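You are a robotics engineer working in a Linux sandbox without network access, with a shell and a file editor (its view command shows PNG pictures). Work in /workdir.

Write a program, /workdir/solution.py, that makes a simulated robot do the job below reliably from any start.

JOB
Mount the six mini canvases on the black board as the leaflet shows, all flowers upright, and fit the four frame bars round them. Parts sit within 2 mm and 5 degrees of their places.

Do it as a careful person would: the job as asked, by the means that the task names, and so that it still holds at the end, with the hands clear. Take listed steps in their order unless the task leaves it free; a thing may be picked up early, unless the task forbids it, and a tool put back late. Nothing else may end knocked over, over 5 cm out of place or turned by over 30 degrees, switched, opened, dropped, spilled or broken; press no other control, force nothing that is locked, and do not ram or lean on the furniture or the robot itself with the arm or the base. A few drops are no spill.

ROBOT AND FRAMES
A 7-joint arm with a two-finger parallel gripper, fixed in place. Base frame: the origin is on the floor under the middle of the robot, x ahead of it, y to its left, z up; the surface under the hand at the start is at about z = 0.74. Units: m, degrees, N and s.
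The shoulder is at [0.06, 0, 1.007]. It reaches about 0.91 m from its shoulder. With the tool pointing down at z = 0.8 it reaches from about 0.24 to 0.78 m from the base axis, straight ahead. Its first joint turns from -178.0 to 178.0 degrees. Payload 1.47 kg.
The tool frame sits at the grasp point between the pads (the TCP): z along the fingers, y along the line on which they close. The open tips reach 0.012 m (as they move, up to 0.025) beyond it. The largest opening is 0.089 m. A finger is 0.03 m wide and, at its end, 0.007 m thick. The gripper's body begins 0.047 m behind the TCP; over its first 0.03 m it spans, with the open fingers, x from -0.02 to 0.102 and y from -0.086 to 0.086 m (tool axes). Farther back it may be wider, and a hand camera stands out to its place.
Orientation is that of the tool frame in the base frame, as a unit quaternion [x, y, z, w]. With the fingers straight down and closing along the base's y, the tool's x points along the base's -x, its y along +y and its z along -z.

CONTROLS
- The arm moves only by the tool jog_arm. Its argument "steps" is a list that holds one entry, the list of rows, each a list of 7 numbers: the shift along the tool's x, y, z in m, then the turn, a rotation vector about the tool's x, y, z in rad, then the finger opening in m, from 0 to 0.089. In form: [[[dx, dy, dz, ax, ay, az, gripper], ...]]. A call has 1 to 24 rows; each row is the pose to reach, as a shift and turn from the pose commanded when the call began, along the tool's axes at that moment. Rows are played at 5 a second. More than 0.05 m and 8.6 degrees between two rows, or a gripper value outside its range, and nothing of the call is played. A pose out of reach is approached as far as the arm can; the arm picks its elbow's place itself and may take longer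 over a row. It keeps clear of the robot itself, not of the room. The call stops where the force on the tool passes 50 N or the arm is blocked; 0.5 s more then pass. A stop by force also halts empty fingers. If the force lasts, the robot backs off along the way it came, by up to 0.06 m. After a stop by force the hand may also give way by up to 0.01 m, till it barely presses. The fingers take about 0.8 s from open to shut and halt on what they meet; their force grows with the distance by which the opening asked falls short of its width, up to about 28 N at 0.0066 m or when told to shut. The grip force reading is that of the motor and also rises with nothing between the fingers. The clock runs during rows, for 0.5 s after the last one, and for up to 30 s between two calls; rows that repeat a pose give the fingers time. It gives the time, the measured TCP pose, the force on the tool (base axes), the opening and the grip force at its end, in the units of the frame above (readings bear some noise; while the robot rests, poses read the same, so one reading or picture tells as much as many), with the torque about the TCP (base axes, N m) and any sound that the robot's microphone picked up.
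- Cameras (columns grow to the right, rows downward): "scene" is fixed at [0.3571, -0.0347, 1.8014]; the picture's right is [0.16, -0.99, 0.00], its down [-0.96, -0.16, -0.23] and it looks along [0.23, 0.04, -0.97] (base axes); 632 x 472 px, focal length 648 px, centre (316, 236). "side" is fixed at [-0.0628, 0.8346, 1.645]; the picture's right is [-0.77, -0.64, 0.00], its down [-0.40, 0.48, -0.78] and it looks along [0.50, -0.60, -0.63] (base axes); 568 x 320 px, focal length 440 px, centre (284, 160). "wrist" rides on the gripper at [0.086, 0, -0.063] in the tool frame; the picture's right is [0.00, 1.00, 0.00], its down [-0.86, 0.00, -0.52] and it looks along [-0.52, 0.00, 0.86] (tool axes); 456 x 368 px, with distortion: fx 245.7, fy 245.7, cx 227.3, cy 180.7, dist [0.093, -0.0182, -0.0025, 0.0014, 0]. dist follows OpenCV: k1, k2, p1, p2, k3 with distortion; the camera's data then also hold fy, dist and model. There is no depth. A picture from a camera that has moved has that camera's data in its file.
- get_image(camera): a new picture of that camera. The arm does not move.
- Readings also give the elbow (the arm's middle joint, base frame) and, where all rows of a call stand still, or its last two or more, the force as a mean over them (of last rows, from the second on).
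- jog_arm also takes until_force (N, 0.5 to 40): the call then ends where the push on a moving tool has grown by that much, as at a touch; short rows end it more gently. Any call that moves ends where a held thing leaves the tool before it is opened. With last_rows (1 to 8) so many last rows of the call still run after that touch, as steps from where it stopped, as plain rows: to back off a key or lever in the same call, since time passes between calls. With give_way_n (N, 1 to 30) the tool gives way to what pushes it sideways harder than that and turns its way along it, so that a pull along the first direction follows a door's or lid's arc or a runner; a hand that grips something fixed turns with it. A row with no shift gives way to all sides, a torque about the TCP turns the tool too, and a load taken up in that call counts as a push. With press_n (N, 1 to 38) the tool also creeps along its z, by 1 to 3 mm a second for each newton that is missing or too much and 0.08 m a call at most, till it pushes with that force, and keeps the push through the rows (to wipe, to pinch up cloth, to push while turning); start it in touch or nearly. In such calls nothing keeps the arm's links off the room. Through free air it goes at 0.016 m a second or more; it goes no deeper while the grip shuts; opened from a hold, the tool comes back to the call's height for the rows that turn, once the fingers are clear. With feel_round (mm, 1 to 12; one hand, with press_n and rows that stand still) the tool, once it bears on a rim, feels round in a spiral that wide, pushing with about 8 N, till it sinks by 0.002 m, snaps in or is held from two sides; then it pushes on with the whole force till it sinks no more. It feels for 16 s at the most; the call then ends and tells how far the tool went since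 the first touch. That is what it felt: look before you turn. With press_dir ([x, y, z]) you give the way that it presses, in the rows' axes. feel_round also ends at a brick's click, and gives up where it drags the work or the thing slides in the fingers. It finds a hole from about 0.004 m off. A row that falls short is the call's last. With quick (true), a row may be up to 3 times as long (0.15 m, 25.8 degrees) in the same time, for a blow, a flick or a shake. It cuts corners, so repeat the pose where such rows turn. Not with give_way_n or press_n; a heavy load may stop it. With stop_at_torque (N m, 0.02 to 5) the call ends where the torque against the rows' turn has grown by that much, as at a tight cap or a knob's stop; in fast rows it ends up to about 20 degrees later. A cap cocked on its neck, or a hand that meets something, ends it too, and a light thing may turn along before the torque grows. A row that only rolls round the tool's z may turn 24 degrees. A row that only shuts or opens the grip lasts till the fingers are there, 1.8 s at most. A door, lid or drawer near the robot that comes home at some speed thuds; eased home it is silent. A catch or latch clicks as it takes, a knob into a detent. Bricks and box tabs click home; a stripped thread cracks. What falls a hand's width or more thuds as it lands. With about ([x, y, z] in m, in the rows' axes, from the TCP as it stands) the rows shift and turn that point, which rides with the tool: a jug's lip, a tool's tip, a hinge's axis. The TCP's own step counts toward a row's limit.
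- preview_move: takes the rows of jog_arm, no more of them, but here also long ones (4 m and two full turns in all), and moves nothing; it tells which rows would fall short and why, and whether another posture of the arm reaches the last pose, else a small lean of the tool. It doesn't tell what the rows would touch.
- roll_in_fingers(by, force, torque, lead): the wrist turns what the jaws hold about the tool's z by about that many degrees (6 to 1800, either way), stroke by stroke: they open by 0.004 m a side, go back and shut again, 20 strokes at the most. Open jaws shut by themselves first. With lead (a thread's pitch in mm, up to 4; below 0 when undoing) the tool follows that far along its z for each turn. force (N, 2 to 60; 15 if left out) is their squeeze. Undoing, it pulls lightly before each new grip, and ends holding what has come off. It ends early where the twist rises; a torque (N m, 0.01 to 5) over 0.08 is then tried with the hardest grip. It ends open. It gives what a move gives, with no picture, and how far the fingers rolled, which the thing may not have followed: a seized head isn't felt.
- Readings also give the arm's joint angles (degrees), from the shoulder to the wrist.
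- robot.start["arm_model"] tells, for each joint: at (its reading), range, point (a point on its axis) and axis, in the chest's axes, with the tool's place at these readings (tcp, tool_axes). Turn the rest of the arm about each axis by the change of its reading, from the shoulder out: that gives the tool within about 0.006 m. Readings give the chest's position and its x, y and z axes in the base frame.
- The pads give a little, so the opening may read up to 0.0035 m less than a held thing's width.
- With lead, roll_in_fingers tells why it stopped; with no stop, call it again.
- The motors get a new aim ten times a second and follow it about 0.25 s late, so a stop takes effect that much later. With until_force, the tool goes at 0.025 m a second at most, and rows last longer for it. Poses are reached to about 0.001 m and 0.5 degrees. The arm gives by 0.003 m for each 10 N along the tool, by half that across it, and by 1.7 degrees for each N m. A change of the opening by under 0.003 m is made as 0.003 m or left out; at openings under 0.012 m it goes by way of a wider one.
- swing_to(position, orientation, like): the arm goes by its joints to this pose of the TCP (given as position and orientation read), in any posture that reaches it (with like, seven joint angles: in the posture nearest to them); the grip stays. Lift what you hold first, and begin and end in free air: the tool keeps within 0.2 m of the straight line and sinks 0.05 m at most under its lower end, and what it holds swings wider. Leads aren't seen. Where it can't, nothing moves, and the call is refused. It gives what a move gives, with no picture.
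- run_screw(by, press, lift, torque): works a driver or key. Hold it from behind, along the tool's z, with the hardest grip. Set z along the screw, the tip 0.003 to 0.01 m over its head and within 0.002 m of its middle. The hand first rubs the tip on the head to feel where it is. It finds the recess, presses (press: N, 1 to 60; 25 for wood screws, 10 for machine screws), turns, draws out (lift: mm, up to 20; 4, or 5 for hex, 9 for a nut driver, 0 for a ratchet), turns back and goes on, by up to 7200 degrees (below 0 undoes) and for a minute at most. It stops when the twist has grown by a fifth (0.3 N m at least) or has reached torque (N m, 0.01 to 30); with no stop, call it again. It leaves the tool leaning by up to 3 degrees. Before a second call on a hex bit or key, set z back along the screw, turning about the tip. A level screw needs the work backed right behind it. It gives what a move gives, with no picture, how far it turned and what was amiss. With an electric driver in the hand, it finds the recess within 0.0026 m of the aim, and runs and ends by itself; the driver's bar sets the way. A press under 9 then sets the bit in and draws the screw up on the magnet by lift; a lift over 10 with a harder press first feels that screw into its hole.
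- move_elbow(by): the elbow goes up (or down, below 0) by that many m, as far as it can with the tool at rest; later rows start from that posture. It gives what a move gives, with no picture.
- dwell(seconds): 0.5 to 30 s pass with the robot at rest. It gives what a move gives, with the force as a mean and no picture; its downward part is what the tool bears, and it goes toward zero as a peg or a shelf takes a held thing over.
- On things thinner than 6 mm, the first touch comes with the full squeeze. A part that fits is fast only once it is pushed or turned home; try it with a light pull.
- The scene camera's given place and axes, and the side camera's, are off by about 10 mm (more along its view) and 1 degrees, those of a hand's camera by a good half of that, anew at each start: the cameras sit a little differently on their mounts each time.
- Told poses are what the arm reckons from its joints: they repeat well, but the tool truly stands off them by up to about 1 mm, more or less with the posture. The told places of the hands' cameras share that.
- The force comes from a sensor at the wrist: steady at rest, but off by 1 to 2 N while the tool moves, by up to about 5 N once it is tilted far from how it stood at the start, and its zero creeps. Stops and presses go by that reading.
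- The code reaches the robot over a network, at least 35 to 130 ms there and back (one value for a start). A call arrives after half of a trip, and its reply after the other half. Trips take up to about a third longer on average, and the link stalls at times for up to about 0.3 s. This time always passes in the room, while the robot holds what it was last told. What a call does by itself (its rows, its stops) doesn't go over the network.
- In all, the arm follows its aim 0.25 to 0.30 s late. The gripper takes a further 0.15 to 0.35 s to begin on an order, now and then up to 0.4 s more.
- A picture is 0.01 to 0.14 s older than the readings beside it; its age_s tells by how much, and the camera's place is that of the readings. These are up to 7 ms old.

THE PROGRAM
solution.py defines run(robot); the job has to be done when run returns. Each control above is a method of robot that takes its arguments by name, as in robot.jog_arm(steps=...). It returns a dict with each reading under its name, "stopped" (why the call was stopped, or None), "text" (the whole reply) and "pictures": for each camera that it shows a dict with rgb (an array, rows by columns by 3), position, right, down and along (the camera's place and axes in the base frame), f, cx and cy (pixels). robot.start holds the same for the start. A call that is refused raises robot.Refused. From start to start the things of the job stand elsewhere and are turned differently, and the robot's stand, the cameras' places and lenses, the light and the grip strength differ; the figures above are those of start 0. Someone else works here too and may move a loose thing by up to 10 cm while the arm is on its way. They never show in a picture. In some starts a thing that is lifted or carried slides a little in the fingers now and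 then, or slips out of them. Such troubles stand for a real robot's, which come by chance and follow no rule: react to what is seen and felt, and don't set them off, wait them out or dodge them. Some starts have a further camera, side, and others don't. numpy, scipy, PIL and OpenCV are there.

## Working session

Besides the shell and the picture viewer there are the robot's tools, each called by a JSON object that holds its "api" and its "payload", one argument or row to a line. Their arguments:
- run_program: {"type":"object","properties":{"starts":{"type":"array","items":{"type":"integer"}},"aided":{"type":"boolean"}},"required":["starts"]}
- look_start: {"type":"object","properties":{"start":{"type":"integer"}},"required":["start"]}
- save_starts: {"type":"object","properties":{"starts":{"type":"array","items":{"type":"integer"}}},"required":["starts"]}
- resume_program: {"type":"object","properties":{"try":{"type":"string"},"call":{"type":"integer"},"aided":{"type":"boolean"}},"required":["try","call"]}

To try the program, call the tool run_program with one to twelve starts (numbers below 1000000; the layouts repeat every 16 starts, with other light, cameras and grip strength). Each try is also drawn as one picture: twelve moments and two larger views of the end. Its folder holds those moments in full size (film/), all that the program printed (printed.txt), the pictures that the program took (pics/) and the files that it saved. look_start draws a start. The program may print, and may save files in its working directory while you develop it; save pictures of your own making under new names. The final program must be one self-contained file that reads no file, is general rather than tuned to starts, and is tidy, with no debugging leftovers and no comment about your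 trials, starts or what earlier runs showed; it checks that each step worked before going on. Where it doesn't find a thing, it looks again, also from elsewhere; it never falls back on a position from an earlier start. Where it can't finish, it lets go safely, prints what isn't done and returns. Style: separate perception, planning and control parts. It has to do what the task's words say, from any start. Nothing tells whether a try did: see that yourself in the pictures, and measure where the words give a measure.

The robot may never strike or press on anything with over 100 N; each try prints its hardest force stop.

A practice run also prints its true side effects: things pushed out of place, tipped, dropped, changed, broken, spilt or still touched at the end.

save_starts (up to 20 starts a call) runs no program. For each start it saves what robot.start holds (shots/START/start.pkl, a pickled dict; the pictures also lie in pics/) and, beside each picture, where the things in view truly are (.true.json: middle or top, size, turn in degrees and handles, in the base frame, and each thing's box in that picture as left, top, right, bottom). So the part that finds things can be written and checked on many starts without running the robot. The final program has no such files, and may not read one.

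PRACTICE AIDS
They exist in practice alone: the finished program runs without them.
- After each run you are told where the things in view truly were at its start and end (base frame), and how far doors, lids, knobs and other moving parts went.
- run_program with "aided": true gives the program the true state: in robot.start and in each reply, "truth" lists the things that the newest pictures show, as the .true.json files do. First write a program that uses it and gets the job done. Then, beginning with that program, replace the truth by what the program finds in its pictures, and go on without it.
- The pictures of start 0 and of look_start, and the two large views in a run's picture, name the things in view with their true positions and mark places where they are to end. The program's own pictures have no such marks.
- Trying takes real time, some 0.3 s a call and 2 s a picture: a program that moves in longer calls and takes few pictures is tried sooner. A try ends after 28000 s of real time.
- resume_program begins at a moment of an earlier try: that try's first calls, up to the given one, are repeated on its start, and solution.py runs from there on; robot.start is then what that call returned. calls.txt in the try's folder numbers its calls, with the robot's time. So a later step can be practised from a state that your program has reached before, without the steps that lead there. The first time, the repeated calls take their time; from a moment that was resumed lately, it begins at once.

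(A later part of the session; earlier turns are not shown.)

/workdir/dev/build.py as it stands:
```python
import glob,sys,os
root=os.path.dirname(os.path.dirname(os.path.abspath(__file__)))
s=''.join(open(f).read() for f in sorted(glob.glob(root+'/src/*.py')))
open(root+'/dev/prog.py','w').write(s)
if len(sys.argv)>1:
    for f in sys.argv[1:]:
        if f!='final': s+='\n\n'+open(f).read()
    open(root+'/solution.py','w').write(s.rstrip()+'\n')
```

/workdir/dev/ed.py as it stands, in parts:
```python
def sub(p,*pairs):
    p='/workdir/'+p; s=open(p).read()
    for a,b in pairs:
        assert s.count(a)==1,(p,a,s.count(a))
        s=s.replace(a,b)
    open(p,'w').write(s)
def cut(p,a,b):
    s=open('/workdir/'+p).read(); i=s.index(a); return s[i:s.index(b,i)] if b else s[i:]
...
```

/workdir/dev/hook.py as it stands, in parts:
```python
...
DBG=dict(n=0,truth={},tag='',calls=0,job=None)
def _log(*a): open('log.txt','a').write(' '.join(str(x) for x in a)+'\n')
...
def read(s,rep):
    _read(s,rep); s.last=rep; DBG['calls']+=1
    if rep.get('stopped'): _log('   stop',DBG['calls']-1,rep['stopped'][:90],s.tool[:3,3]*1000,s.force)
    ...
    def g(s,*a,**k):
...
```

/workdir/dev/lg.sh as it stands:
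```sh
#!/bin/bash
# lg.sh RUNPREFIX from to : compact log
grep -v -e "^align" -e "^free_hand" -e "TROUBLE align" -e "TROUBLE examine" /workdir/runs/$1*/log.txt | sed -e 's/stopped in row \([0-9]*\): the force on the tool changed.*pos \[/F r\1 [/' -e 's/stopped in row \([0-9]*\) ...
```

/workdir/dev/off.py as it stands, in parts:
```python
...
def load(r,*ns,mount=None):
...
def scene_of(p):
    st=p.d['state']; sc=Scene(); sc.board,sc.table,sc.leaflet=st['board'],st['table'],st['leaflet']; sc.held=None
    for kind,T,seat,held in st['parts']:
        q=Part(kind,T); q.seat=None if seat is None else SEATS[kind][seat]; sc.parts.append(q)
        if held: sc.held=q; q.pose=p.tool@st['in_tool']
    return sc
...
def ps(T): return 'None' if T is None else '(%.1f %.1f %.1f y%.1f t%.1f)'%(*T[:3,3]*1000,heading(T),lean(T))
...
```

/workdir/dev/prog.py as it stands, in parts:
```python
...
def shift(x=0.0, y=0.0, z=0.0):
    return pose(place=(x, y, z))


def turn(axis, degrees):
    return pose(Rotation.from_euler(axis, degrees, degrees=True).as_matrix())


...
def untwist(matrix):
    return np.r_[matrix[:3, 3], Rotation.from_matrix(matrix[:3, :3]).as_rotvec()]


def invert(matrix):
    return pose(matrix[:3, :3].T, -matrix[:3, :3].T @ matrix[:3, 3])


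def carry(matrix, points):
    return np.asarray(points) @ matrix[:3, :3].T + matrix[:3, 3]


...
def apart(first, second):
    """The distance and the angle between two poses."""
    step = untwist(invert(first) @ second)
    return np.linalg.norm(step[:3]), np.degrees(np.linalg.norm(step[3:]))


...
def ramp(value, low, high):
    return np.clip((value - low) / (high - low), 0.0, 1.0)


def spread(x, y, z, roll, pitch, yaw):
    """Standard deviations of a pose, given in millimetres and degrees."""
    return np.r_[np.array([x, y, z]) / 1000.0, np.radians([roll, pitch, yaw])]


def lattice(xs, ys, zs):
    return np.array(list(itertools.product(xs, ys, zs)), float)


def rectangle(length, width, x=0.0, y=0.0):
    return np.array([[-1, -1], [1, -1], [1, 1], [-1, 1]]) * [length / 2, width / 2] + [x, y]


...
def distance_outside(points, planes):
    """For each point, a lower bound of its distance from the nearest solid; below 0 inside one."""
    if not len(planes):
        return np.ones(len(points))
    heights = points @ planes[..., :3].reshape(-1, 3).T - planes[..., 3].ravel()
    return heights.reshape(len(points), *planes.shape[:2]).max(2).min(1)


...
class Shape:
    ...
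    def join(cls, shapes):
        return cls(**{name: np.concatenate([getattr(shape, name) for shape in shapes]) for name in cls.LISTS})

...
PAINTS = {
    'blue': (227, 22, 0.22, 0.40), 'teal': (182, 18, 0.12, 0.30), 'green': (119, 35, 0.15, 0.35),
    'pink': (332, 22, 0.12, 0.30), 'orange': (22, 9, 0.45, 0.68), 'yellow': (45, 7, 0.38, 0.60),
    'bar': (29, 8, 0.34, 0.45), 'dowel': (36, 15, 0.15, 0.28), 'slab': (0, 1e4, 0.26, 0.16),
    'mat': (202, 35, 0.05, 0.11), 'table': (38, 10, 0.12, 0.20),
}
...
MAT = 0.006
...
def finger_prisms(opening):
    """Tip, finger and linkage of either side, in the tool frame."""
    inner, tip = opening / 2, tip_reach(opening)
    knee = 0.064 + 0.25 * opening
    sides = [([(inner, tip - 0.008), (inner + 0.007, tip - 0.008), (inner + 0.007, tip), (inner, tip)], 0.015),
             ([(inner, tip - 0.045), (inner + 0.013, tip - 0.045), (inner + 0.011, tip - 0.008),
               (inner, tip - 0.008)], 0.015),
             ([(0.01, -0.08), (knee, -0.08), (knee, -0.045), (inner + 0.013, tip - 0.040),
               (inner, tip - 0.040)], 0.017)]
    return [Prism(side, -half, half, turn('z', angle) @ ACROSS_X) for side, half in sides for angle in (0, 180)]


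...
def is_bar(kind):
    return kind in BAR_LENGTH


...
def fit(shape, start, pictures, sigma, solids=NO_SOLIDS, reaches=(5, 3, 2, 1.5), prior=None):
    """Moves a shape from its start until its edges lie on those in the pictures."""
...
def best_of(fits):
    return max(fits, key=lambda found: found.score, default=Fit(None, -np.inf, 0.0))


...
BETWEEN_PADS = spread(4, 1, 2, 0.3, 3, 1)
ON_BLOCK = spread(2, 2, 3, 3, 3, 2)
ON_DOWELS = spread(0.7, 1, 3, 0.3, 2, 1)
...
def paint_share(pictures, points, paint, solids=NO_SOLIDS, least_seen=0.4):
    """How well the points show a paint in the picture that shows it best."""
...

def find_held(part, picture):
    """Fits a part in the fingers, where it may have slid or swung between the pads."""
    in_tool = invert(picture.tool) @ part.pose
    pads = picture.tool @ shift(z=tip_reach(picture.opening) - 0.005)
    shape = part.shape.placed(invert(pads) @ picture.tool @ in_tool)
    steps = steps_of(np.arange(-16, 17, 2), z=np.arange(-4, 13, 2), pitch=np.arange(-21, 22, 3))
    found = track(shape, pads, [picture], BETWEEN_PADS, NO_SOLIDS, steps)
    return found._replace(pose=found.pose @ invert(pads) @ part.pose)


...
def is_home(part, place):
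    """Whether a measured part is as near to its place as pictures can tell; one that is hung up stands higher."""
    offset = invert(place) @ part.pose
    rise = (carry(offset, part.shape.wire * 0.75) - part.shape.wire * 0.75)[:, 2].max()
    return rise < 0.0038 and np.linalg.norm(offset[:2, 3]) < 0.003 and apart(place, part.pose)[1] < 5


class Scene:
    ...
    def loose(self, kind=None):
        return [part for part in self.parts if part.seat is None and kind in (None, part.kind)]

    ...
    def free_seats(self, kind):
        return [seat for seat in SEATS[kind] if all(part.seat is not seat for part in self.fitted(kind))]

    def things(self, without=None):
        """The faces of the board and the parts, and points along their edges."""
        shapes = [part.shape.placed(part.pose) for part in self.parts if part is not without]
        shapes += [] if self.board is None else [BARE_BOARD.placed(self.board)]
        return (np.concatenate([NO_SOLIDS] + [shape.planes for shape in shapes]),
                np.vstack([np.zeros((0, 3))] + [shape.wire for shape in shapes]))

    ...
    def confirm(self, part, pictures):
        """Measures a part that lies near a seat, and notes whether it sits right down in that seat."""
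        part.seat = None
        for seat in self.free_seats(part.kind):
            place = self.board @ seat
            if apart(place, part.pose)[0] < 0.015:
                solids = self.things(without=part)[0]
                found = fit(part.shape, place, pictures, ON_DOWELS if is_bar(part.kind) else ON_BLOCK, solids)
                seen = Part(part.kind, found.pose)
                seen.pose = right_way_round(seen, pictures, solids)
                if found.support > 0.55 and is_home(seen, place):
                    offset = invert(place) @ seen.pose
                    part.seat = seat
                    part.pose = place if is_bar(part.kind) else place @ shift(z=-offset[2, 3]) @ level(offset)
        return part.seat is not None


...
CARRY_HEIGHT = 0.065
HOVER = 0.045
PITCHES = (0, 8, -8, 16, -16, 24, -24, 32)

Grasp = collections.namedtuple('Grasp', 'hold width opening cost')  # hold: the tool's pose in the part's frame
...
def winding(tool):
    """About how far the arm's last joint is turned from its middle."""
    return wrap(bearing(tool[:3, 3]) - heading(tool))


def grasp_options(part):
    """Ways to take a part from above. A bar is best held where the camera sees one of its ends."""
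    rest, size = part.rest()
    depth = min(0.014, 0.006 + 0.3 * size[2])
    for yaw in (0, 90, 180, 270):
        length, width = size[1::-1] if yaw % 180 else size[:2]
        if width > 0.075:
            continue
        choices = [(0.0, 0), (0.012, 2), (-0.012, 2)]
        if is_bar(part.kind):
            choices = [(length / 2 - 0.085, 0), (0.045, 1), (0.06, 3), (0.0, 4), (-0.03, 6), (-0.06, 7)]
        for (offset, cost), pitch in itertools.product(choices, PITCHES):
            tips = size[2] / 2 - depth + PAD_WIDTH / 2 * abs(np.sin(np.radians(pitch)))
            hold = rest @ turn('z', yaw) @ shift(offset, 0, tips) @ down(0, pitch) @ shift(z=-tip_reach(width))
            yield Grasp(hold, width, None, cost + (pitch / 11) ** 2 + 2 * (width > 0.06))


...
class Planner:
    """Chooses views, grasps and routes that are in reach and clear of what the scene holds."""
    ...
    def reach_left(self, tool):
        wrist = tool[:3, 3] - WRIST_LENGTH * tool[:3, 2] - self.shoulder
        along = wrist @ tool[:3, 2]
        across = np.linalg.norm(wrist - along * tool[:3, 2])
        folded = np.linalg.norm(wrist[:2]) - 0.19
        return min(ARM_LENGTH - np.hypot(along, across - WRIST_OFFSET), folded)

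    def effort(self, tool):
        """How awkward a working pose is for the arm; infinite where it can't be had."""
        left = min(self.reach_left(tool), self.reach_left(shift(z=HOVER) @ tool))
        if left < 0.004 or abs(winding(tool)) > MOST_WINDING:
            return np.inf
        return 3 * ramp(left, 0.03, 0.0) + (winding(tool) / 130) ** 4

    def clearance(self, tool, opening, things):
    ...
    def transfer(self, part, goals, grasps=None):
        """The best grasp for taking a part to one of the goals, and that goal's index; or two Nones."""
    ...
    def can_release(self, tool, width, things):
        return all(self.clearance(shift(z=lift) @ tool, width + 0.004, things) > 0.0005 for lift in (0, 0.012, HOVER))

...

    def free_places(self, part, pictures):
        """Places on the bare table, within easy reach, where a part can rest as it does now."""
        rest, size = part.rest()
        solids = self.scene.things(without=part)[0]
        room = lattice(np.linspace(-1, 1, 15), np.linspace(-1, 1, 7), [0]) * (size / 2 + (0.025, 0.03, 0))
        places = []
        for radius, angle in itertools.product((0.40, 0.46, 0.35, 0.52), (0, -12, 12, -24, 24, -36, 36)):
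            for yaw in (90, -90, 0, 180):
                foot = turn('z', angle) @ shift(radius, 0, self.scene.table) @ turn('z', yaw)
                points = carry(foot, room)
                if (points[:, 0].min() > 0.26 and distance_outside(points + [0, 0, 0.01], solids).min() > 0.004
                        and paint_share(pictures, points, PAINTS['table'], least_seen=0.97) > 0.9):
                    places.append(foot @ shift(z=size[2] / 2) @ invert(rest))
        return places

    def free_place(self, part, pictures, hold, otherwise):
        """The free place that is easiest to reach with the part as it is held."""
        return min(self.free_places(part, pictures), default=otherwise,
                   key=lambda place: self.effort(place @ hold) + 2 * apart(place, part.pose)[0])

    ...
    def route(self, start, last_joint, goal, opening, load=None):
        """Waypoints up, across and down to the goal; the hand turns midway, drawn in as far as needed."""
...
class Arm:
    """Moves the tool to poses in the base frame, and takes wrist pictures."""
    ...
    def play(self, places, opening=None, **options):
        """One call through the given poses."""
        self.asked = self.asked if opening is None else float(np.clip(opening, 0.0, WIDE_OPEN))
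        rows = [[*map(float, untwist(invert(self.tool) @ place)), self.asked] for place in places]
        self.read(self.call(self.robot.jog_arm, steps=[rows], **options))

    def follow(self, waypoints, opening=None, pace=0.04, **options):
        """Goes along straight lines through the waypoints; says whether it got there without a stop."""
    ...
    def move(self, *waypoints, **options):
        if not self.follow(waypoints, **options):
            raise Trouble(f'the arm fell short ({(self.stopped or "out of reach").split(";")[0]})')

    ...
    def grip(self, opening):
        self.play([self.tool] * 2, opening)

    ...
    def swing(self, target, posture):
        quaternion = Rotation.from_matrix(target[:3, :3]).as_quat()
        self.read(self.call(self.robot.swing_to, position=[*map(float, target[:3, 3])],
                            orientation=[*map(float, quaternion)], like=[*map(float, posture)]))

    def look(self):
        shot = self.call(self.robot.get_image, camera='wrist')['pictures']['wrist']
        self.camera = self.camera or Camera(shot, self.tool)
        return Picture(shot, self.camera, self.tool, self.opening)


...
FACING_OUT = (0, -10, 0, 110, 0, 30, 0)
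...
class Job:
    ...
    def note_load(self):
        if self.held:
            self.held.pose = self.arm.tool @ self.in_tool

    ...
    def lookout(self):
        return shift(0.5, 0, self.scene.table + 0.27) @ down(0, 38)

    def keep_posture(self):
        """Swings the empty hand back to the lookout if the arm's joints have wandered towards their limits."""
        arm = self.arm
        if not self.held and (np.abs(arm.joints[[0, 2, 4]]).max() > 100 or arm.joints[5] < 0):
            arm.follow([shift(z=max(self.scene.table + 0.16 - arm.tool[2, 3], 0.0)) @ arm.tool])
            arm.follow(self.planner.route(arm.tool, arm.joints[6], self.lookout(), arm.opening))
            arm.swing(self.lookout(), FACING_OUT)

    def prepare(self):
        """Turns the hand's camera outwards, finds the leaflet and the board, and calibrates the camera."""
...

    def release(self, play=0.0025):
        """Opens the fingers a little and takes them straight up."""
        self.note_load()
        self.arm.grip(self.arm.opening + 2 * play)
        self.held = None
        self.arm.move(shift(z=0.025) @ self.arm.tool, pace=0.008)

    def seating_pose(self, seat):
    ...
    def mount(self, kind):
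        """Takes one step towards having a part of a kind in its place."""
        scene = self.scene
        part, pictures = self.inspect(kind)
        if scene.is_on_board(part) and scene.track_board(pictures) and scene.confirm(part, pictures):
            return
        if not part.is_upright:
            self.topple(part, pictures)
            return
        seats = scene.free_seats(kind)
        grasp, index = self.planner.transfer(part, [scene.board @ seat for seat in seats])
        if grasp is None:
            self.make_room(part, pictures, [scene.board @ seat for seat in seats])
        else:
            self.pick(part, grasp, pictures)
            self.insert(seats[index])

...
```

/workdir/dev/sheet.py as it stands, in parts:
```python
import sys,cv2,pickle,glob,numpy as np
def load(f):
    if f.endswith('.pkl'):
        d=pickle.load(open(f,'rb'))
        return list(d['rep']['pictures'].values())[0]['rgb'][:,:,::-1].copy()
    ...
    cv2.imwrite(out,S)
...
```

```bash
cd /workdir/dev; cat > e.py <<'E'
from ed import *
sub(K,('''    sides = [([(inner, tip - 0.008), (inner + 0.007, tip - 0.008), (inner + 0.007, tip), (inner, tip)], 0.015),
             ([(inner, tip - 0.045), (inner + 0.013, tip - 0.045), (inner + 0.011, tip - 0.008),
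               (inner, tip - 0.008)], 0.015),
             ([(0.01, -0.08), (knee, -0.08), (knee, -0.045), (inner + 0.013, tip - 0.040),
               (inner, tip - 0.040)], 0.017)]
''','''    sides = [(rectangle(0.007, 0.008, inner + 0.0035, tip - 0.004), 0.015),
             (rectangle(0.0132, 0.037, inner + 0.0066, tip - 0.0263), 0.015),
             ([(0.01, -0.08), (knee, -0.08), (knee, -0.045), (inner + 0.013, tip - 0.04), (inner, tip - 0.04)], 0.017)]
'''))
sub(D,('ON_BLOCK = spread(2, 2, 3, 3, 3, 2)','ON_BLOCK = spread(2, 2, 3, 6, 6, 2)'),
('''def find_held(''','''def find_seated(part, place, pictures, solids):
    """Fits a part at its seat: right down in it, or hung up on one side."""
    sigma, tilts = (ON_DOWELS, {'y': 3}) if is_bar(part.kind) else (ON_BLOCK, {'x': 6, 'y': 9})
    starts = [place] + [place @ shift(z=0.003) @ turn(axis, side * tilts[axis]) for axis in tilts for side in (-1, 1)]
    return best_of(fit(part.shape, start, pictures, sigma, solids, (3, 2, 1.5), place) for start in starts)


def find_held('''))
sub(S,('fit(part.shape, place, pictures, ON_DOWELS if is_bar(part.kind) else ON_BLOCK, solids)','find_seated(part, place, pictures, solids)'),
('apart(place, part.pose)[1] < 5','apart(place, part.pose)[1] < 4.5'))
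sub(L,('''    """Ways to take a part from above. A bar is best held where the camera sees one of its ends."""
    rest, size = part.rest()
    depth = min(0.014, 0.006 + 0.3 * size[2])
    for yaw in (0, 90, 180, 270):
''','''    """Ways to take a part from above.

    A bar is best held where the camera sees one of its ends. In tight places the thin finger tips alone go in.
    """
    rest, size = part.rest()
    depths = {min(0.014, 0.006 + 0.3 * size[2]): 0, 0.006: 5}
    for yaw, depth in itertools.product((0, 90, 180, 270), depths):
'''),
('''            choices = [(length / 2 - 0.085, 0), (0.045, 1), (0.06, 3), (0.0, 4), (-0.03, 6), (-0.06, 7)]
''','''            choices = [(length / 2 - 0.085, 0), (0.045, 1), (0.06, 3), (0.0, 4), (-0.03, 6), (-0.06, 7),
                       (length / 2 - 0.02, 12), (0.02 - length / 2, 16)]
'''),
('cost + (pitch / 11) ** 2 + 2 * (width > 0.06))','cost + depths[depth] + (pitch / 11) ** 2 + 2 * (width > 0.06))'),
('''        folded = np.linalg.norm(wrist[:2]) - 0.19
''','''        folded = min(np.linalg.norm(wrist[:2]) - 0.19, np.linalg.norm(wrist) - 0.235)
'''),
('''        return 3 * ramp(left, 0.03, 0.0) + (winding(tool) / 130) ** 4
''','''        return 3 * ramp(left, 0.03, 0.0) + ramp(np.linalg.norm(tool[:2, 3]), 0.42, 0.34) + (winding(tool) / 130) ** 4
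'''),
('width + 0.004, things) > 0.0005','width + 2 * LET_GO, things) > 0.0005'),
('HOVER = 0.045\n','HOVER = 0.045\nLET_GO = 0.0018\n'))
cut(L,'    def free_places(','    def free_place(self')
sub(L,('    def free_place(self','''    def free_places(self, part, pictures):
        """Clear places on the table or on a mat, within easy reach, where a part can rest as it does now."""
        rest, size = part.rest()
        solids = self.scene.things(without=part)[0]
        grid = lattice(np.linspace(-1, 1, 15), np.linspace(-1, 1, 7), [0])
        places = []
        for radius, angle, yaw in itertools.product(np.arange(0.36, 0.61, 0.04), range(-36, 37, 9), (0, 90)):
            foot = turn('z', angle) @ shift(radius, 0, self.scene.table) @ turn('z', yaw)
            room = carry(foot, grid * (size / 2 + (0.02, 0.03, 0)))
            if room[:, 0].min() < 0.26 or distance_outside(room + [0, 0, 0.012], solids).min() < 0.004:
                continue
            middle = carry(foot, grid * (size / 3 + (0.01, 0.02, 0)))
            for surface, height, points in (('table', 0.0, room), ('mat', MAT, middle)):
                if paint_share(pictures, points, PAINTS[surface], least_seen=0.97) > 0.93:
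                    places += [foot @ shift(z=height + size[2] / 2) @ turn('z', end) @ invert(rest) for end in (0, 180)]
        return places

    def free_place(self'''))
sub(J,('''    def release(self, play=0.0025):
        """Opens the fingers a little and takes them straight up."""
        self.note_load()
        self.arm.grip(self.arm.opening + 2 * play)
        self.held = None
        self.arm.move(shift(z=0.025) @ self.arm.tool, pace=0.008)
''','''    def release(self, play=LET_GO):
        """Eases the push, opens the fingers a little and takes them straight up."""
        arm = self.arm
        self.note_load()
        arm.play([shift(z=0.0015) @ arm.tool] * 4, arm.opening + 2 * play)
        self.held = None
        arm.grip(arm.asked)
        arm.move(shift(z=0.025) @ arm.tool, pace=0.008)
'''),
('''            arm.swing(self.lookout(), FACING_OUT)

''','''            self.face_out()

    def face_out(self):
        """Swings the hand to the lookout, its camera outwards; if no way is found, the posture stays."""
        for _ in range(3):
            with contextlib.suppress(Trouble):
                self.arm.swing(self.lookout(), FACING_OUT)
                return
        self.arm.follow(self.planner.route(self.arm.tool, self.arm.joints[6], self.lookout(), self.arm.opening))

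'''),
('''        arm.swing(self.lookout(), FACING_OUT)
        pictures = [arm.look()]
''','''        self.face_out()
        pictures = [arm.look()]
'''),
('''        if not part.is_upright:
            self.topple''','''        if is_bar(kind) and not part.is_upright:
            self.topple'''))
E
python3 e.py; cat ed.py; python3 build.py; python3 - <<'E'
from off import *
for r,ns in (('017_start6',range(8,15)),('017_start2',range(186,193)),('017_start4',range(8,15))):
    P=load(r,*ns); sc=scene_of(load(r,ns[-1]+1)[0]); pl=Planner((.06,0,1.007),sc)
    for part in sc.loose()[:1]+sc.loose()[-1:]:
        t=time.time(); F=pl.free_places(part,P); t1=time.time(); g,i=pl.transfer(part,F)
        print(r,part.kind,len(F),sum(f[2,3]>sc.table+part.rest()[1][2]/2+.003 for f in F),g and ps(F[i]),'%.1f %.1f s'%(t1-t,time.time()-t1))
    for part in sc.loose():
        t=time.time(); g,i=pl.transfer(part,[sc.board@s for s in sc.free_seats(part.kind)]); print('  ',part.kind,g and round(g.cost,1),'%.2f'%(time.time()-t),end='')
    print()
E
```

```text
def sub(p,*pairs):
    p='/workdir/'+p; s=open(p).read()
    for a,b in pairs:
        assert s.count(a)==1,(p,a,s.count(a))
        s=s.replace(a,b)
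    open(p,'w').write(s)
def cut(p,a,b):
    s=open('/workdir/'+p).read(); i=s.index(a); return s[i:s.index(b,i)] if b else s[i:]
K,P,D,S,L,C,J=['src/'+x+'.py' for x in '10_kit 20_perception 30_detection 35_scene 40_planning 50_control 60_job'.split()]
017_start6 blue 84 0 (388.3 -282.1 746.3 y54.0 t0.0) 0.2 0.7 s
017_start6 short 10 0 (420.7 305.6 754.6 y-144.0 t0.0) 0.1 0.1 s
   blue 0.0 0.03   teal 0.0 0.03   green 0.5 0.03   pink 0.5 0.03   orange 0.0 0.03   yellow 0.0 0.03   long 1.0 0.06   long 0.5 0.04   short 1.0 0.05   short 2.1 0.04
017_start2 long 0 0 None 0.0 0.0 s
017_start2 short 12 0 (392.0 199.8 747.9 y-153.0 t90.0) 0.1 0.1 s
   long 0.0 0.05   short 0.0 0.04   long 0.0 0.05   short None 0.20
017_start4 blue 20 0 (388.3 -282.1 746.5 y-126.0 t0.0) 0.1 0.2 s
017_start4 short 2 0 (388.3 282.1 754.8 y126.0 t0.0) 0.0 0.0 s
   blue 0.0 0.03   teal 0.0 0.03   green 0.0 0.03   pink 0.0 0.03   yellow 0.0 0.03   long 0.0 0.04   long 0.0 0.04   short 0.0 0.05   short 0.0 0.05
```

```bash
cd /workdir/dev; cat > e.py <<'E'
from ed import *
sub(L,(cut(L,'''    def free_places(self, part, pictures):
        """Places on the bare''','''    def free_places(self, part, pictures):
        """Clear'''),''))
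sub(J,('''        self.held = None
        arm.grip(arm.asked)
''','''        self.held = None
'''))
E
python3 e.py
cat > x6.py <<'E'
# stress: let go of the load on the way now and then
_play=Arm.play
def play(s,places,opening=None,**o):
    j=DBG['job']
    if 'rng' not in DBG: DBG['rng']=np.random.default_rng(int(abs(s.joints.sum())*10)+SEED); DBG['drops']=0
    rng=DBG['rng']
    if j and j.held and not o and opening is None and len(places)>=6 and apart(s.tool,places[-1])[0]>.04 and DBG['drops']<MOST and rng.random()<(PBAR if is_bar(j.held.kind) else PCAN):
        k=int(len(places)*rng.random()**1.0)-2; k=max(k,0); DBG['drops']+=1
        rows=[[*map(float,untwist(invert(s.tool)@p)),s.asked if i<k else s.opening+.008] for i,p in enumerate(places[:k+3])]
        s.read(s.robot.jog_arm(steps=[rows])); s.grip(s.asked); s.stopped='DROP'; _log('   DROP',j.held.kind,ps(s.tool)); return
    _play(s,places,opening,**o)
Arm.play=play
SEED,MOST,PBAR,PCAN=0,9,.45,.3
_print=print; OUT=[]
def print(*a): 
    t=' '.join(map(str,a))
    if 'DROP' not in t: _print(t[:110])
_run2=run
def run(robot):
    _run2(robot); _print('drops',DBG['drops'])
E
python3 build.py hook.py x6.py
```

```text
(no output)
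```

{"api": "run_program", "payload": {
  "starts": [6,9,11,8],
  "aided": true
}}

```text
start 6: the program ran to its end; ended at 1489 s after 1157 calls; force stops 0; side effects: none; picture: runs/021_start6/film.png
truly, at the start (base frame, m): backing board middle [0.678, -0.053, 0.753], turned -91.0 degrees; blue mini canvas middle [0.689, 0.21, 0.753], turned -171.0 degrees; teal mini canvas middle [0.555, 0.136, 0.753], turned 130.0 degrees; green mini canvas middle [0.712, 0.315, 0.753], turned -95.0 degrees; yellow mini canvas middle [0.583, 0.231, 0.753], turned 82.0 degrees; orange mini canvas middle [0.612, 0.32, 0.753], turned 85.0 degrees; pink mini canvas middle [0.762, 0.119, 0.751], turned 70.0 degrees; long frame bar middle [0.643, -0.254, 0.761], turned -173.0 degrees; short frame bar middle [0.675, -0.287, 0.761], turned -173.0 degrees; long frame bar middle [0.655, -0.353, 0.761], turned 7.0 degrees; short frame bar middle [0.661, -0.403, 0.761], turned 7.0 degrees; frame bar board middle [0.652, -0.328, 0.743], turned -83.0 degrees; red painting t-shirt middle [0.606, -0.578, 0.775], its own corners (two of the hem, then the upper outer ends) [[0.547, -0.603, 0.741], [0.597, -0.556, 0.741], [0.712, -0.589, 0.741], [0.631, -0.618, 0.741]], the middle of its top edge [0.622, -0.6, 0.817], 17% lying open
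truly, at the end (base frame, m): backing board middle [0.676, -0.056, 0.753], turned -90.0 degrees; blue mini canvas middle [0.72, 0.01, 0.765], turned -90.0 degrees; teal mini canvas middle [0.72, -0.056, 0.774], turned -91.0 degrees; green mini canvas middle [0.724, 0.305, 0.753], turned -99.0 degrees; yellow mini canvas middle [0.59, 0.23, 0.753], turned 78.0 degrees; orange mini canvas middle [0.625, 0.316, 0.753], turned 81.0 degrees; pink mini canvas middle [0.766, 0.12, 0.752], turned 69.0 degrees; long frame bar middle [0.643, -0.254, 0.761], turned -173.0 degrees; short frame bar middle [0.675, -0.287, 0.761], turned -173.0 degrees; long frame bar middle [0.655, -0.353, 0.761], turned 7.0 degrees; short frame bar middle [0.661, -0.403, 0.761], turned 7.0 degrees; float frame leaflet middle [0.932, -0.012, 0.873], turned -90.0 degrees; mini canvas board middle [0.666, 0.231, 0.743], turned -97.0 degrees; frame bar board middle [0.652, -0.328, 0.743], turned -83.0 degrees
Trying again: the teal canvas does not go home.
Trying again: the teal canvas does not go home.
Trying again: the teal canvas does not go home.
Trying again: the teal canvas does not go home.
Trying again: the teal canvas does not go home.
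Trying again: the teal canvas does not go home.
Trying again: the teal canvas does not go home.
Trying again: the teal canvas does not go home.
Trying again: the teal canvas does not go home.
Trying again: the teal canvas does not go home.
Trying again: the teal canvas does not go home.
Stopped: the attempts are used up. Not done: teal canvas, green canvas, pink canvas, orange canvas, yellow can
pics 159 cpu 124
drops 7

start 9: the program ran to its end; ended at 1219 s after 811 calls; force stops 0; side effects: none; picture: runs/021_start9/film.png
truly, at the start (base frame, m): backing board middle [0.54, 0.071, 0.753], turned -13.0 degrees; blue mini canvas middle [0.655, 0.34, 0.753], turned -90.0 degrees; teal mini canvas middle [0.555, 0.26, 0.753], turned 92.0 degrees; green mini canvas middle [0.655, 0.42, 0.753], turned -92.0 degrees; yellow mini canvas middle [0.555, 0.34, 0.753], turned -90.0 degrees; orange mini canvas middle [0.475, 0.419, 0.75], turned 82.0 degrees; pink mini canvas middle [0.655, 0.26, 0.753], turned 92.0 degrees; long frame bar middle [0.508, -0.074, 0.751], turned 174.0 degrees; short frame bar middle [0.615, -0.175, 0.761], turned -180.0 degrees; long frame bar middle [0.615, -0.225, 0.761], turned 0.0 degrees; short frame bar middle [0.615, -0.275, 0.761], turned 0.0 degrees; frame bar board middle [0.615, -0.2, 0.743], turned -90.0 degrees; red painting t-shirt middle [0.556, -0.478, 0.775], its own corners (two of the hem, then the upper outer ends) [[0.497, -0.503, 0.741], [0.547, -0.456, 0.741], [0.662, -0.489, 0.741], [0.581, -0.518, 0.741]], the middle of its top edge [0.572, -0.5, 0.817], 17% lying open
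truly, at the end (base frame, m): backing board middle [0.54, 0.071, 0.753], turned -13.0 degrees; blue mini canvas middle [0.485, 0.128, 0.765], turned -13.0 degrees; teal mini canvas middle [0.55, 0.114, 0.765], turned -13.0 degrees; green mini canvas middle [0.614, 0.099, 0.765], turned -13.0 degrees; yellow mini canvas middle [0.595, 0.015, 0.765], turned -13.0 degrees; orange mini canvas middle [0.531, 0.029, 0.765], turned -13.0 degrees; pink mini canvas middle [0.466, 0.044, 0.765], turned -13.0 degrees; long frame bar middle [0.519, -0.024, 0.769], turned 167.0 degrees; short frame bar middle [0.649, 0.047, 0.769], turned -103.0 degrees; long frame bar middle [0.562, 0.167, 0.769], turned -13.0 degrees; short frame bar middle [0.432, 0.095, 0.769], turned 77.0 degrees; frame bar board middle [0.616, -0.2, 0.743], turned -90.0 degrees; float frame leaflet middle [0.88, 0.045, 0.873], turned -86.0 degrees; mini canvas board middle [0.605, 0.34, 0.743], turned -90.0 degrees
Trying again: the long frame bar was not found.
Trying again: the arm fell short (stopped in row 5: the held thing left the tool).
Trying again: the arm fell short (stopped in row 4: the held thing left the tool).
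Done: the six canvases and the four frame bars sit in their places.
pics 213 cpu 130
drops 5

start 11: the program ran to its end; ended at 1532 s after 867 calls; force stops 0; side effects: none; picture: runs/021_start11/film.png
truly, at the start (base frame, m): backing board middle [0.615, -0.04, 0.753], turned -90.0 degrees; blue mini canvas middle [0.641, 0.241, 0.753], turned -17.0 degrees; teal mini canvas middle [0.594, 0.136, 0.753], turned -14.0 degrees; green mini canvas middle [0.655, 0.32, 0.753], turned -92.0 degrees; yellow mini canvas middle [0.555, 0.24, 0.753], turned -90.0 degrees; orange mini canvas middle [0.565, 0.319, 0.753], turned 178.0 degrees; pink mini canvas middle [0.715, 0.145, 0.752], turned 154.0 degrees; long frame bar middle [0.523, -0.203, 0.761], turned 171.0 degrees; short frame bar middle [0.613, -0.272, 0.761], turned -178.0 degrees; long frame bar middle [0.615, -0.322, 0.761], turned 2.0 degrees; short frame bar middle [0.694, -0.367, 0.761], turned 172.0 degrees; frame bar board middle [0.614, -0.297, 0.743], turned -88.0 degrees
truly, at the end (base frame, m): backing board middle [0.615, -0.04, 0.753], turned -90.0 degrees; blue mini canvas middle [0.658, 0.026, 0.765], turned -90.0 degrees; teal mini canvas middle [0.658, -0.039, 0.765], turned -90.0 degrees; green mini canvas middle [0.658, -0.106, 0.765], turned -90.0 degrees; yellow mini canvas middle [0.572, -0.106, 0.765], turned -91.0 degrees; orange mini canvas middle [0.572, -0.04, 0.765], turned -90.0 degrees; pink mini canvas middle [0.572, 0.026, 0.765], turned -90.0 degrees; long frame bar middle [0.517, -0.04, 0.769], turned 90.0 degrees; short frame bar middle [0.613, -0.272, 0.761], turned -178.0 degrees; long frame bar middle [0.741, -0.041, 0.748],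 turned -89.0 degrees; short frame bar middle [0.694, -0.367, 0.761], turned 172.0 degrees; mini canvas board middle [0.605, 0.24, 0.743], turned -90.0 degrees; yellow towel middle [0.585, 0.486, 0.762], its own corners [[0.529, 0.531, 0.741], [0.491, 0.446, 0.768], [0.517, 0.419, 0.741], [0.724, 0.424, 0.743]], 28% lying open
Trying again: the long frame bar cannot be taken as it lies.
Trying again: the long frame bar cannot be taken as it lies.
Trying again: the long frame bar cannot be taken as it lies.
Trying again: the long frame bar cannot be taken as it lies.
Trying again: the long frame bar cannot be taken as it lies.
Trying again: the long frame bar cannot be taken as it lies.
Trying again: the long frame bar cannot be taken as it lies.
Trying again: the long frame bar cannot be taken as it lies.
Trying again: the long frame bar cannot be taken as it lies.
Trying again: the long frame bar cannot be taken as it lies.
Stopped: the attempts are used up. Not done: long frame bar, short frame bar, short frame bar.
pics 276 cpu 1256
drops 8

start 8: the program ran to its end; ended at 1431 s after 861 calls; force stops 0; side effects: none; picture: runs/021_start8/film.png
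truly, at the start (base frame, m): backing board middle [0.59, -0.035, 0.753], turned -96.0 degrees; blue mini canvas middle [0.705, 0.24, 0.753], turned -90.0 degrees; teal mini canvas middle [0.626, 0.178, 0.753], turned -170.0 degrees; green mini canvas middle [0.705, 0.32, 0.753], turned -92.0 degrees; yellow mini canvas middle [0.511, 0.24, 0.747], turned 173.0 degrees; orange mini canvas middle [0.602, 0.293, 0.753], turned 65.0 degrees; pink mini canvas middle [0.739, 0.164, 0.753], turned 113.0 degrees; long frame bar middle [0.667, -0.215, 0.761], turned -13.0 degrees; short frame bar middle [0.665, -0.275, 0.761], turned -180.0 degrees; long frame bar middle [0.665, -0.325, 0.761], turned 0.0 degrees; short frame bar middle [0.665, -0.375, 0.761], turned 0.0 degrees; yellow towel middle [0.635, 0.486, 0.762], its own corners [[0.579, 0.53, 0.741], [0.541, 0.446, 0.768], [0.567, 0.419, 0.741], [0.775, 0.424, 0.743]], 28% lying open; mini canvas board middle [0.655, 0.24, 0.743], turned -90.0 degrees
truly, at the end (base frame, m): backing board middle [0.591, -0.036, 0.753], turned -96.0 degrees; blue mini canvas middle [0.641, 0.026, 0.765], turned -96.0 degrees; teal mini canvas middle [0.634, -0.04, 0.765], turned -96.0 degrees; green mini canvas middle [0.626, -0.105, 0.765], turned -96.0 degrees; yellow mini canvas middle [0.541, -0.097, 0.765], turned -96.0 degrees; orange mini canvas middle [0.548, -0.031, 0.765], turned -96.0 degrees; pink mini canvas middle [0.555, 0.034, 0.765], turned -96.0 degrees; long frame bar middle [0.493, -0.026, 0.769], turned 84.0 degrees; short frame bar middle [0.579, -0.146, 0.769], turned 174.0 degrees; long frame bar middle [0.688, -0.046, 0.769], turned -96.0 degrees; short frame bar middle [0.602, 0.075, 0.769], turned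 -6.0 degrees; frame bar board middle [0.665, -0.3, 0.743], turned -90.0 degrees; float frame leaflet middle [0.943, -0.04, 0.873], turned -92.0 degrees; mini canvas board middle [0.655, 0.24, 0.743], turned -90.0 degrees
Done: the six canvases and the four frame bars sit in their places.
pics 232 cpu 262
drops 9
```

```bash
cd /workdir; W=170 dev/lg.sh 021_start6 15 62 | grep -v -e "^examine" -e "board sup" -e "^insert" | head -90
```

```text
inspect call 34 pic 15 blue
 -> blue(689.1 209.6 752.5 y-170.7 t0.3) s0.86 [ 0.1 -0.4 -0.5 0.3 0.3]
pick call 38 pic 17 blue
 -> blue(689.0 209.7 752.8 y-170.8 t0.3) s0.86 [ 0. -0.3 -0.2 0.2 0.3] open 65.5 w 50.0 pitch 0 cost 0.0 j [ -3. 55. 34. 72. -31. 62. 114.]
 DROP blue (711.8 119.5 830.0 y-45.3 t179.7)
 TROUBLE insert the arm fell short (DROP)
inspect call 57 pic 18 blue
 -> blue(699.8 127.2 761.2 y-152.3 t11.5) s0.95 [-0.2 0.2 -0.8 -0.3 -1.5]
pick call 61 pic 20 blue
 -> blue(699.7 127.3 761.3 y-152.2 t11.6) s0.95 [-0.3 0.3 -0.7 -0.2 -1.4] open 65.5 w 50.0 pitch 18 cost 0.5 j [-11. 43. 32. 93. -50. 46. 110.]
 DROP blue (708.6 76.5 836.1 y-36.9 t166.7)
 TROUBLE insert the arm fell short (DROP)
inspect call 79 pic 21 blue
 -> blue(703.7 80.4 756.4 y-100.2 t16.0) s0.87 [-0.3 -0.6 0.4 -0.2 -3. ]
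pick call 83 pic 23 blue
 -> blue(703.9 80.3 756.2 y-100.4 t19.2) s0.87 [-0.1 -0.7 0.2 -0.4 0.2] open 65.5 w 50.3 pitch 19 cost 2.0 j [-10. 55. 38. 73. -51. 74. 48.]
 held sup 0.88 [0.28 1.93 0.87] [ 0.07 -0.05 -0.56] [ 1. 0.1 0.4 -0.8 -2.7]
 held sup 0.95 [-0.11 0.06 0.27] [-0.69 -0.07 -0.28] [ 0.8 0.2 0.6 -1.1 -2.4]
 stop 107 F r6 [709.2 12.3 792.8] [ 0. 0.5 -1.4]
 held sup 0.98 [-0.01 0.02 -0.1 ] [ 0.32 -0.06 -0.14] [-0.1 0.4 0.5 -1.3 -2.5]
 stop 117 F r6 [708.8 11. 794.6] [-0.1 0.6 0.6]
 held sup 0.98 [0.03 0.03 0.02] [ 0.1 -0.06 -0.06] [ 0. 0. -0.1 -1.1 -1.8]
 stop 127 F r5 [707.8 10.8 795.1] [-1.2 0.3 -0.4]
 held sup 0.93 [ 0.01 -0.02 -0.13] [ 0.19 -0.05 -0.04] [-0.1 0.6 0.3 -1.7 -2.5]
 stop 137 F r6 [706.1 10. 795.2] [ 1.4 1. -0.9]
 at release [-0.35 -0.72 2.41] F [1.7 2.5 1.1]
 confirm blue True [0.1 0.6 2.2] [ 0.4 -0.1 0.6] [ 0.7 -0.5 1.3 0. 0.5]
inspect call 142 pic 30 teal
 -> teal(555.9 136.0 751.5 y126.9 t7.2) s0.98 [-0.1 0. -1.5 -0.1 -0.8]
pick call 146 pic 32 teal
swing from [-132. 42. 134. 149. -60. 33. 43.]
 -> teal(556.0 136.2 751.9 y126.9 t7.5) s0.98 [ 0. 0.2 -1.1 -0.1 -0.5] open 65.5 w 50.0 pitch 8 cost 0.0 j [-99. -50. 109. 121. 66. 51. 116.]
 DROP teal (638.7 56.1 833.2 y-76.2 t176.1)
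 TROUBLE insert the arm fell short (DROP)
inspect call 168 pic 33 teal
swing from [-30. -33. 32. 151. 41. 24. -29.]
 -> teal(618.9 112.3 752.6 y-134.8 t7.3) s0.86 [ -0.1 -0.7 -0.4 0.2 -164.7]
pick call 183 pic 39 teal
 -> teal(619.0 112.3 752.6 y-134.8 t7.7) s0.86 [ -0. -0.7 -0.4 0.2 -164.3] open 65.5 w 50.0 pitch 8 cost 0.0 j [-17. 35. 29. 106. -13. 42. 61.]
 held sup 0.99 [0.35 0.4 0.76] [ 1.13 -0.04 -0.38] [ 0.5 -0.1 0.6 -0.2 -177.8]
 held sup 1.00 [-0.04 0.11 0.01] [-0.01 -0.02 -0.08] [ 0.6 0.1 0.4 -0.3 -178.9]
 stop 207 F r5 [718.3 -56.3 793.8] [-0.3 0.6 0.8]
 held sup 1.00 [-0.01 -0.02 0. ] [ 0. -0.02 -0.03] [ 1. -0.2 0.3 -0.5 -178.8]
 stop 217 F r4 [718.4 -56.1 793.9] [0. 0.6 0.5]
 held sup 1.00 [-0.01 0.03 0.01] [-0.03 -0.02 -0.04] [ 1. -0.2 0.8 -0.1 -179.9]
 stop 227 F r5 [719.8 -56.7 793.7] [-0.5 0.4 0.4]
 held sup 1.00 [ 0.02 -0.03 -0.02] [ 0.02 -0.01 0.02] [ 1.1 -0.1 0.8 -0.1 -178.7]
 stop 237 F r5 [716.6 -56.1 794. ] [-0.4 0.2 0.1]
 held sup 1.00 [-0. 0.04 0.02] [ 0.01 -0. 0.01] [ 0.6 -0.1 1. -0.7 -178.7]
 stop 247 F r5 [719. -57.7 793.5] [-0.6 0.7 0.1]
 held sup 1.00 [ 0.01 -0.09 -0.04] [0.02 0. 0.02] [ 0.5 -0.7 1.1 0. -178.5]
 stop 257 F r5 [718.6 -55.4 793.7] [-0.4 0.6 0.4]
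 TROUBLE insert the teal canvas does not go home
set_down call 261 pic 47
 DROP teal (479.8 -1.2 829.8 y0.3 t179.3)
 TROUBLE set_down the arm fell short (DROP)
inspect call 264 pic 47 teal
 -> teal(476.0 3.5 746.5 y-93.0 t0.5) s1.00 [ 0. -0.5 -0.5 -0. -179.5]
pick call 268 pic 49 teal
 -> teal(476.2 3.5 746.5 y-92.9 t0.3) s1.00 [ 0.2 -0.5 -0.5 0.1 -179.7] open 65.5 w 50.0 pitch 0 cost 0.0 j [-42. 12. 41. 140. -15. 32. 14.]
 held sup 1.00 [0.42 0.72 1.08] [ 0.49 -0.03 -0.32] [ 1. -0.1 0.7 0.2 -178.2]
 held sup 1.00 [-0. 0.16 0.07] [ 0.02 -0. -0.04] [ 1. -0.7 1.1 0.3 -179.9]
 stop 290 F r5 [717.2 -56.4 793.9] [-0.2 0.1 0.3]
 held sup 1.00 [-0.02 -0.02 -0. ] [-0.02 -0.01 -0.06] [ 1.2 0.2 1. -0.6 -179.8]
 stop 300 F r4 [717.4 -56.6 793.8] [-0.3 0.8 0.2]
 held sup 1.00 [ 0.02 0.02 -0. ] [ 0.02 -0. 0.05] [ 0.8 0.1 0.7 -0. -179.8]
 stop 310 F r5 [718.2 -56.8 793.6] [-0.6 0.6 0.3]
 held sup 1.00 [0.03 0.01 0.01] [-0.01 -0. 0.05] [ 0.7 -0.6 0.5 -0.7 -179.7]
 stop 320 F r5 [716. -56.8 793.7] [-0.4 0.3 0.2]
 held sup 1.00 [-0.01 -0.03 -0.02] [ 0. -0. -0.01] [ 1.1 -0.7 0.1 -0.7 -179.7]
 stop 330 F r5 [717. -57. 793.8] [-0.6 0.5 0.2]
 held sup 1.00 [-0. -0. 0.] [-0.01 -0. -0.01] [ 1. -0.3 0.5 -0.7 -179.7]
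 stop 340 F r5 [716.9 -54.6 793.7] [-0.3 0.6 0.3]
 TROUBLE insert the teal canvas does not go home
set_down call 344 pic 57
 stop 346 stopped in row 12: the force on the tool changed by as much as was asked; the commanded po [479.2 1. 766.8] [-0.3 0.7 -0.1]
inspect call 350 pic 57 teal
 -> teal(478.8 0.5 745.9 y-89.9 t0.6) s1.00 [-238.2 56.5 -30.1 0.1 -179.4]
pick call 354 pic 59 teal
 -> teal(479.2 0.6 746.3 y-89.9 t0.2) s1.00 [-237.8 56.6 -29.7 0.1 -179.8] open 65.5 w 50.0 pitch 0 cost 0.0 j [-42. 13. 41. 139. -16. 33. 12.]
 held sup 1.00 [0.14 0.55 1.23] [ 0.33 -0.01 -0.21] [ 0.7 0.1 0.4 -0.5 -178.4]
 held sup 1.00 [-0.03 0.24 0.1 ] [ 0.05 -0. -0.04] [ 1.3 0.1 1. -0.5 -179.7]
 stop 378 F r5 [718. -56. 793.4] [-0.6 0.6 0.3]
 held sup 1.00 [-0. -0. 0.] [0.07 0.02 0.01] [ 1.2 -0.5 0.5 -0.4 -178.8]
 stop 388 F r5 [718.7 -56.4 793.5] [-0.3 0.4 -0.1]
 held sup 1.00 [-0.01 -0.03 -0.02] [-0.06 0.01 -0.03] [ 1.1 0.2 0.6 -0.6 -179.9]
 stop 398 F r5 [719.7 -56.8 793.4] [-0.5 0.6 0.3]
 held sup 1.00 [0.01 0.02 0.01] [0.01 0.01 0.01] [ 0.3 -0.5 0.7 -0.4 -179.9]
 stop 408 F r5 [716.5 -55.5 793.3] [-0.5 0.5 0.3]
 held sup 0.99 [0.01 0.02 0.01] [ 0.04 0. -0.02] [ 1.1 -0.2 0.4 0.1 -179.7]
```

```bash
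cd /workdir/dev; python3 off.py 021_start6 3 1.4 n 33 37 39 40 47 49
```

```text
(no output)
```

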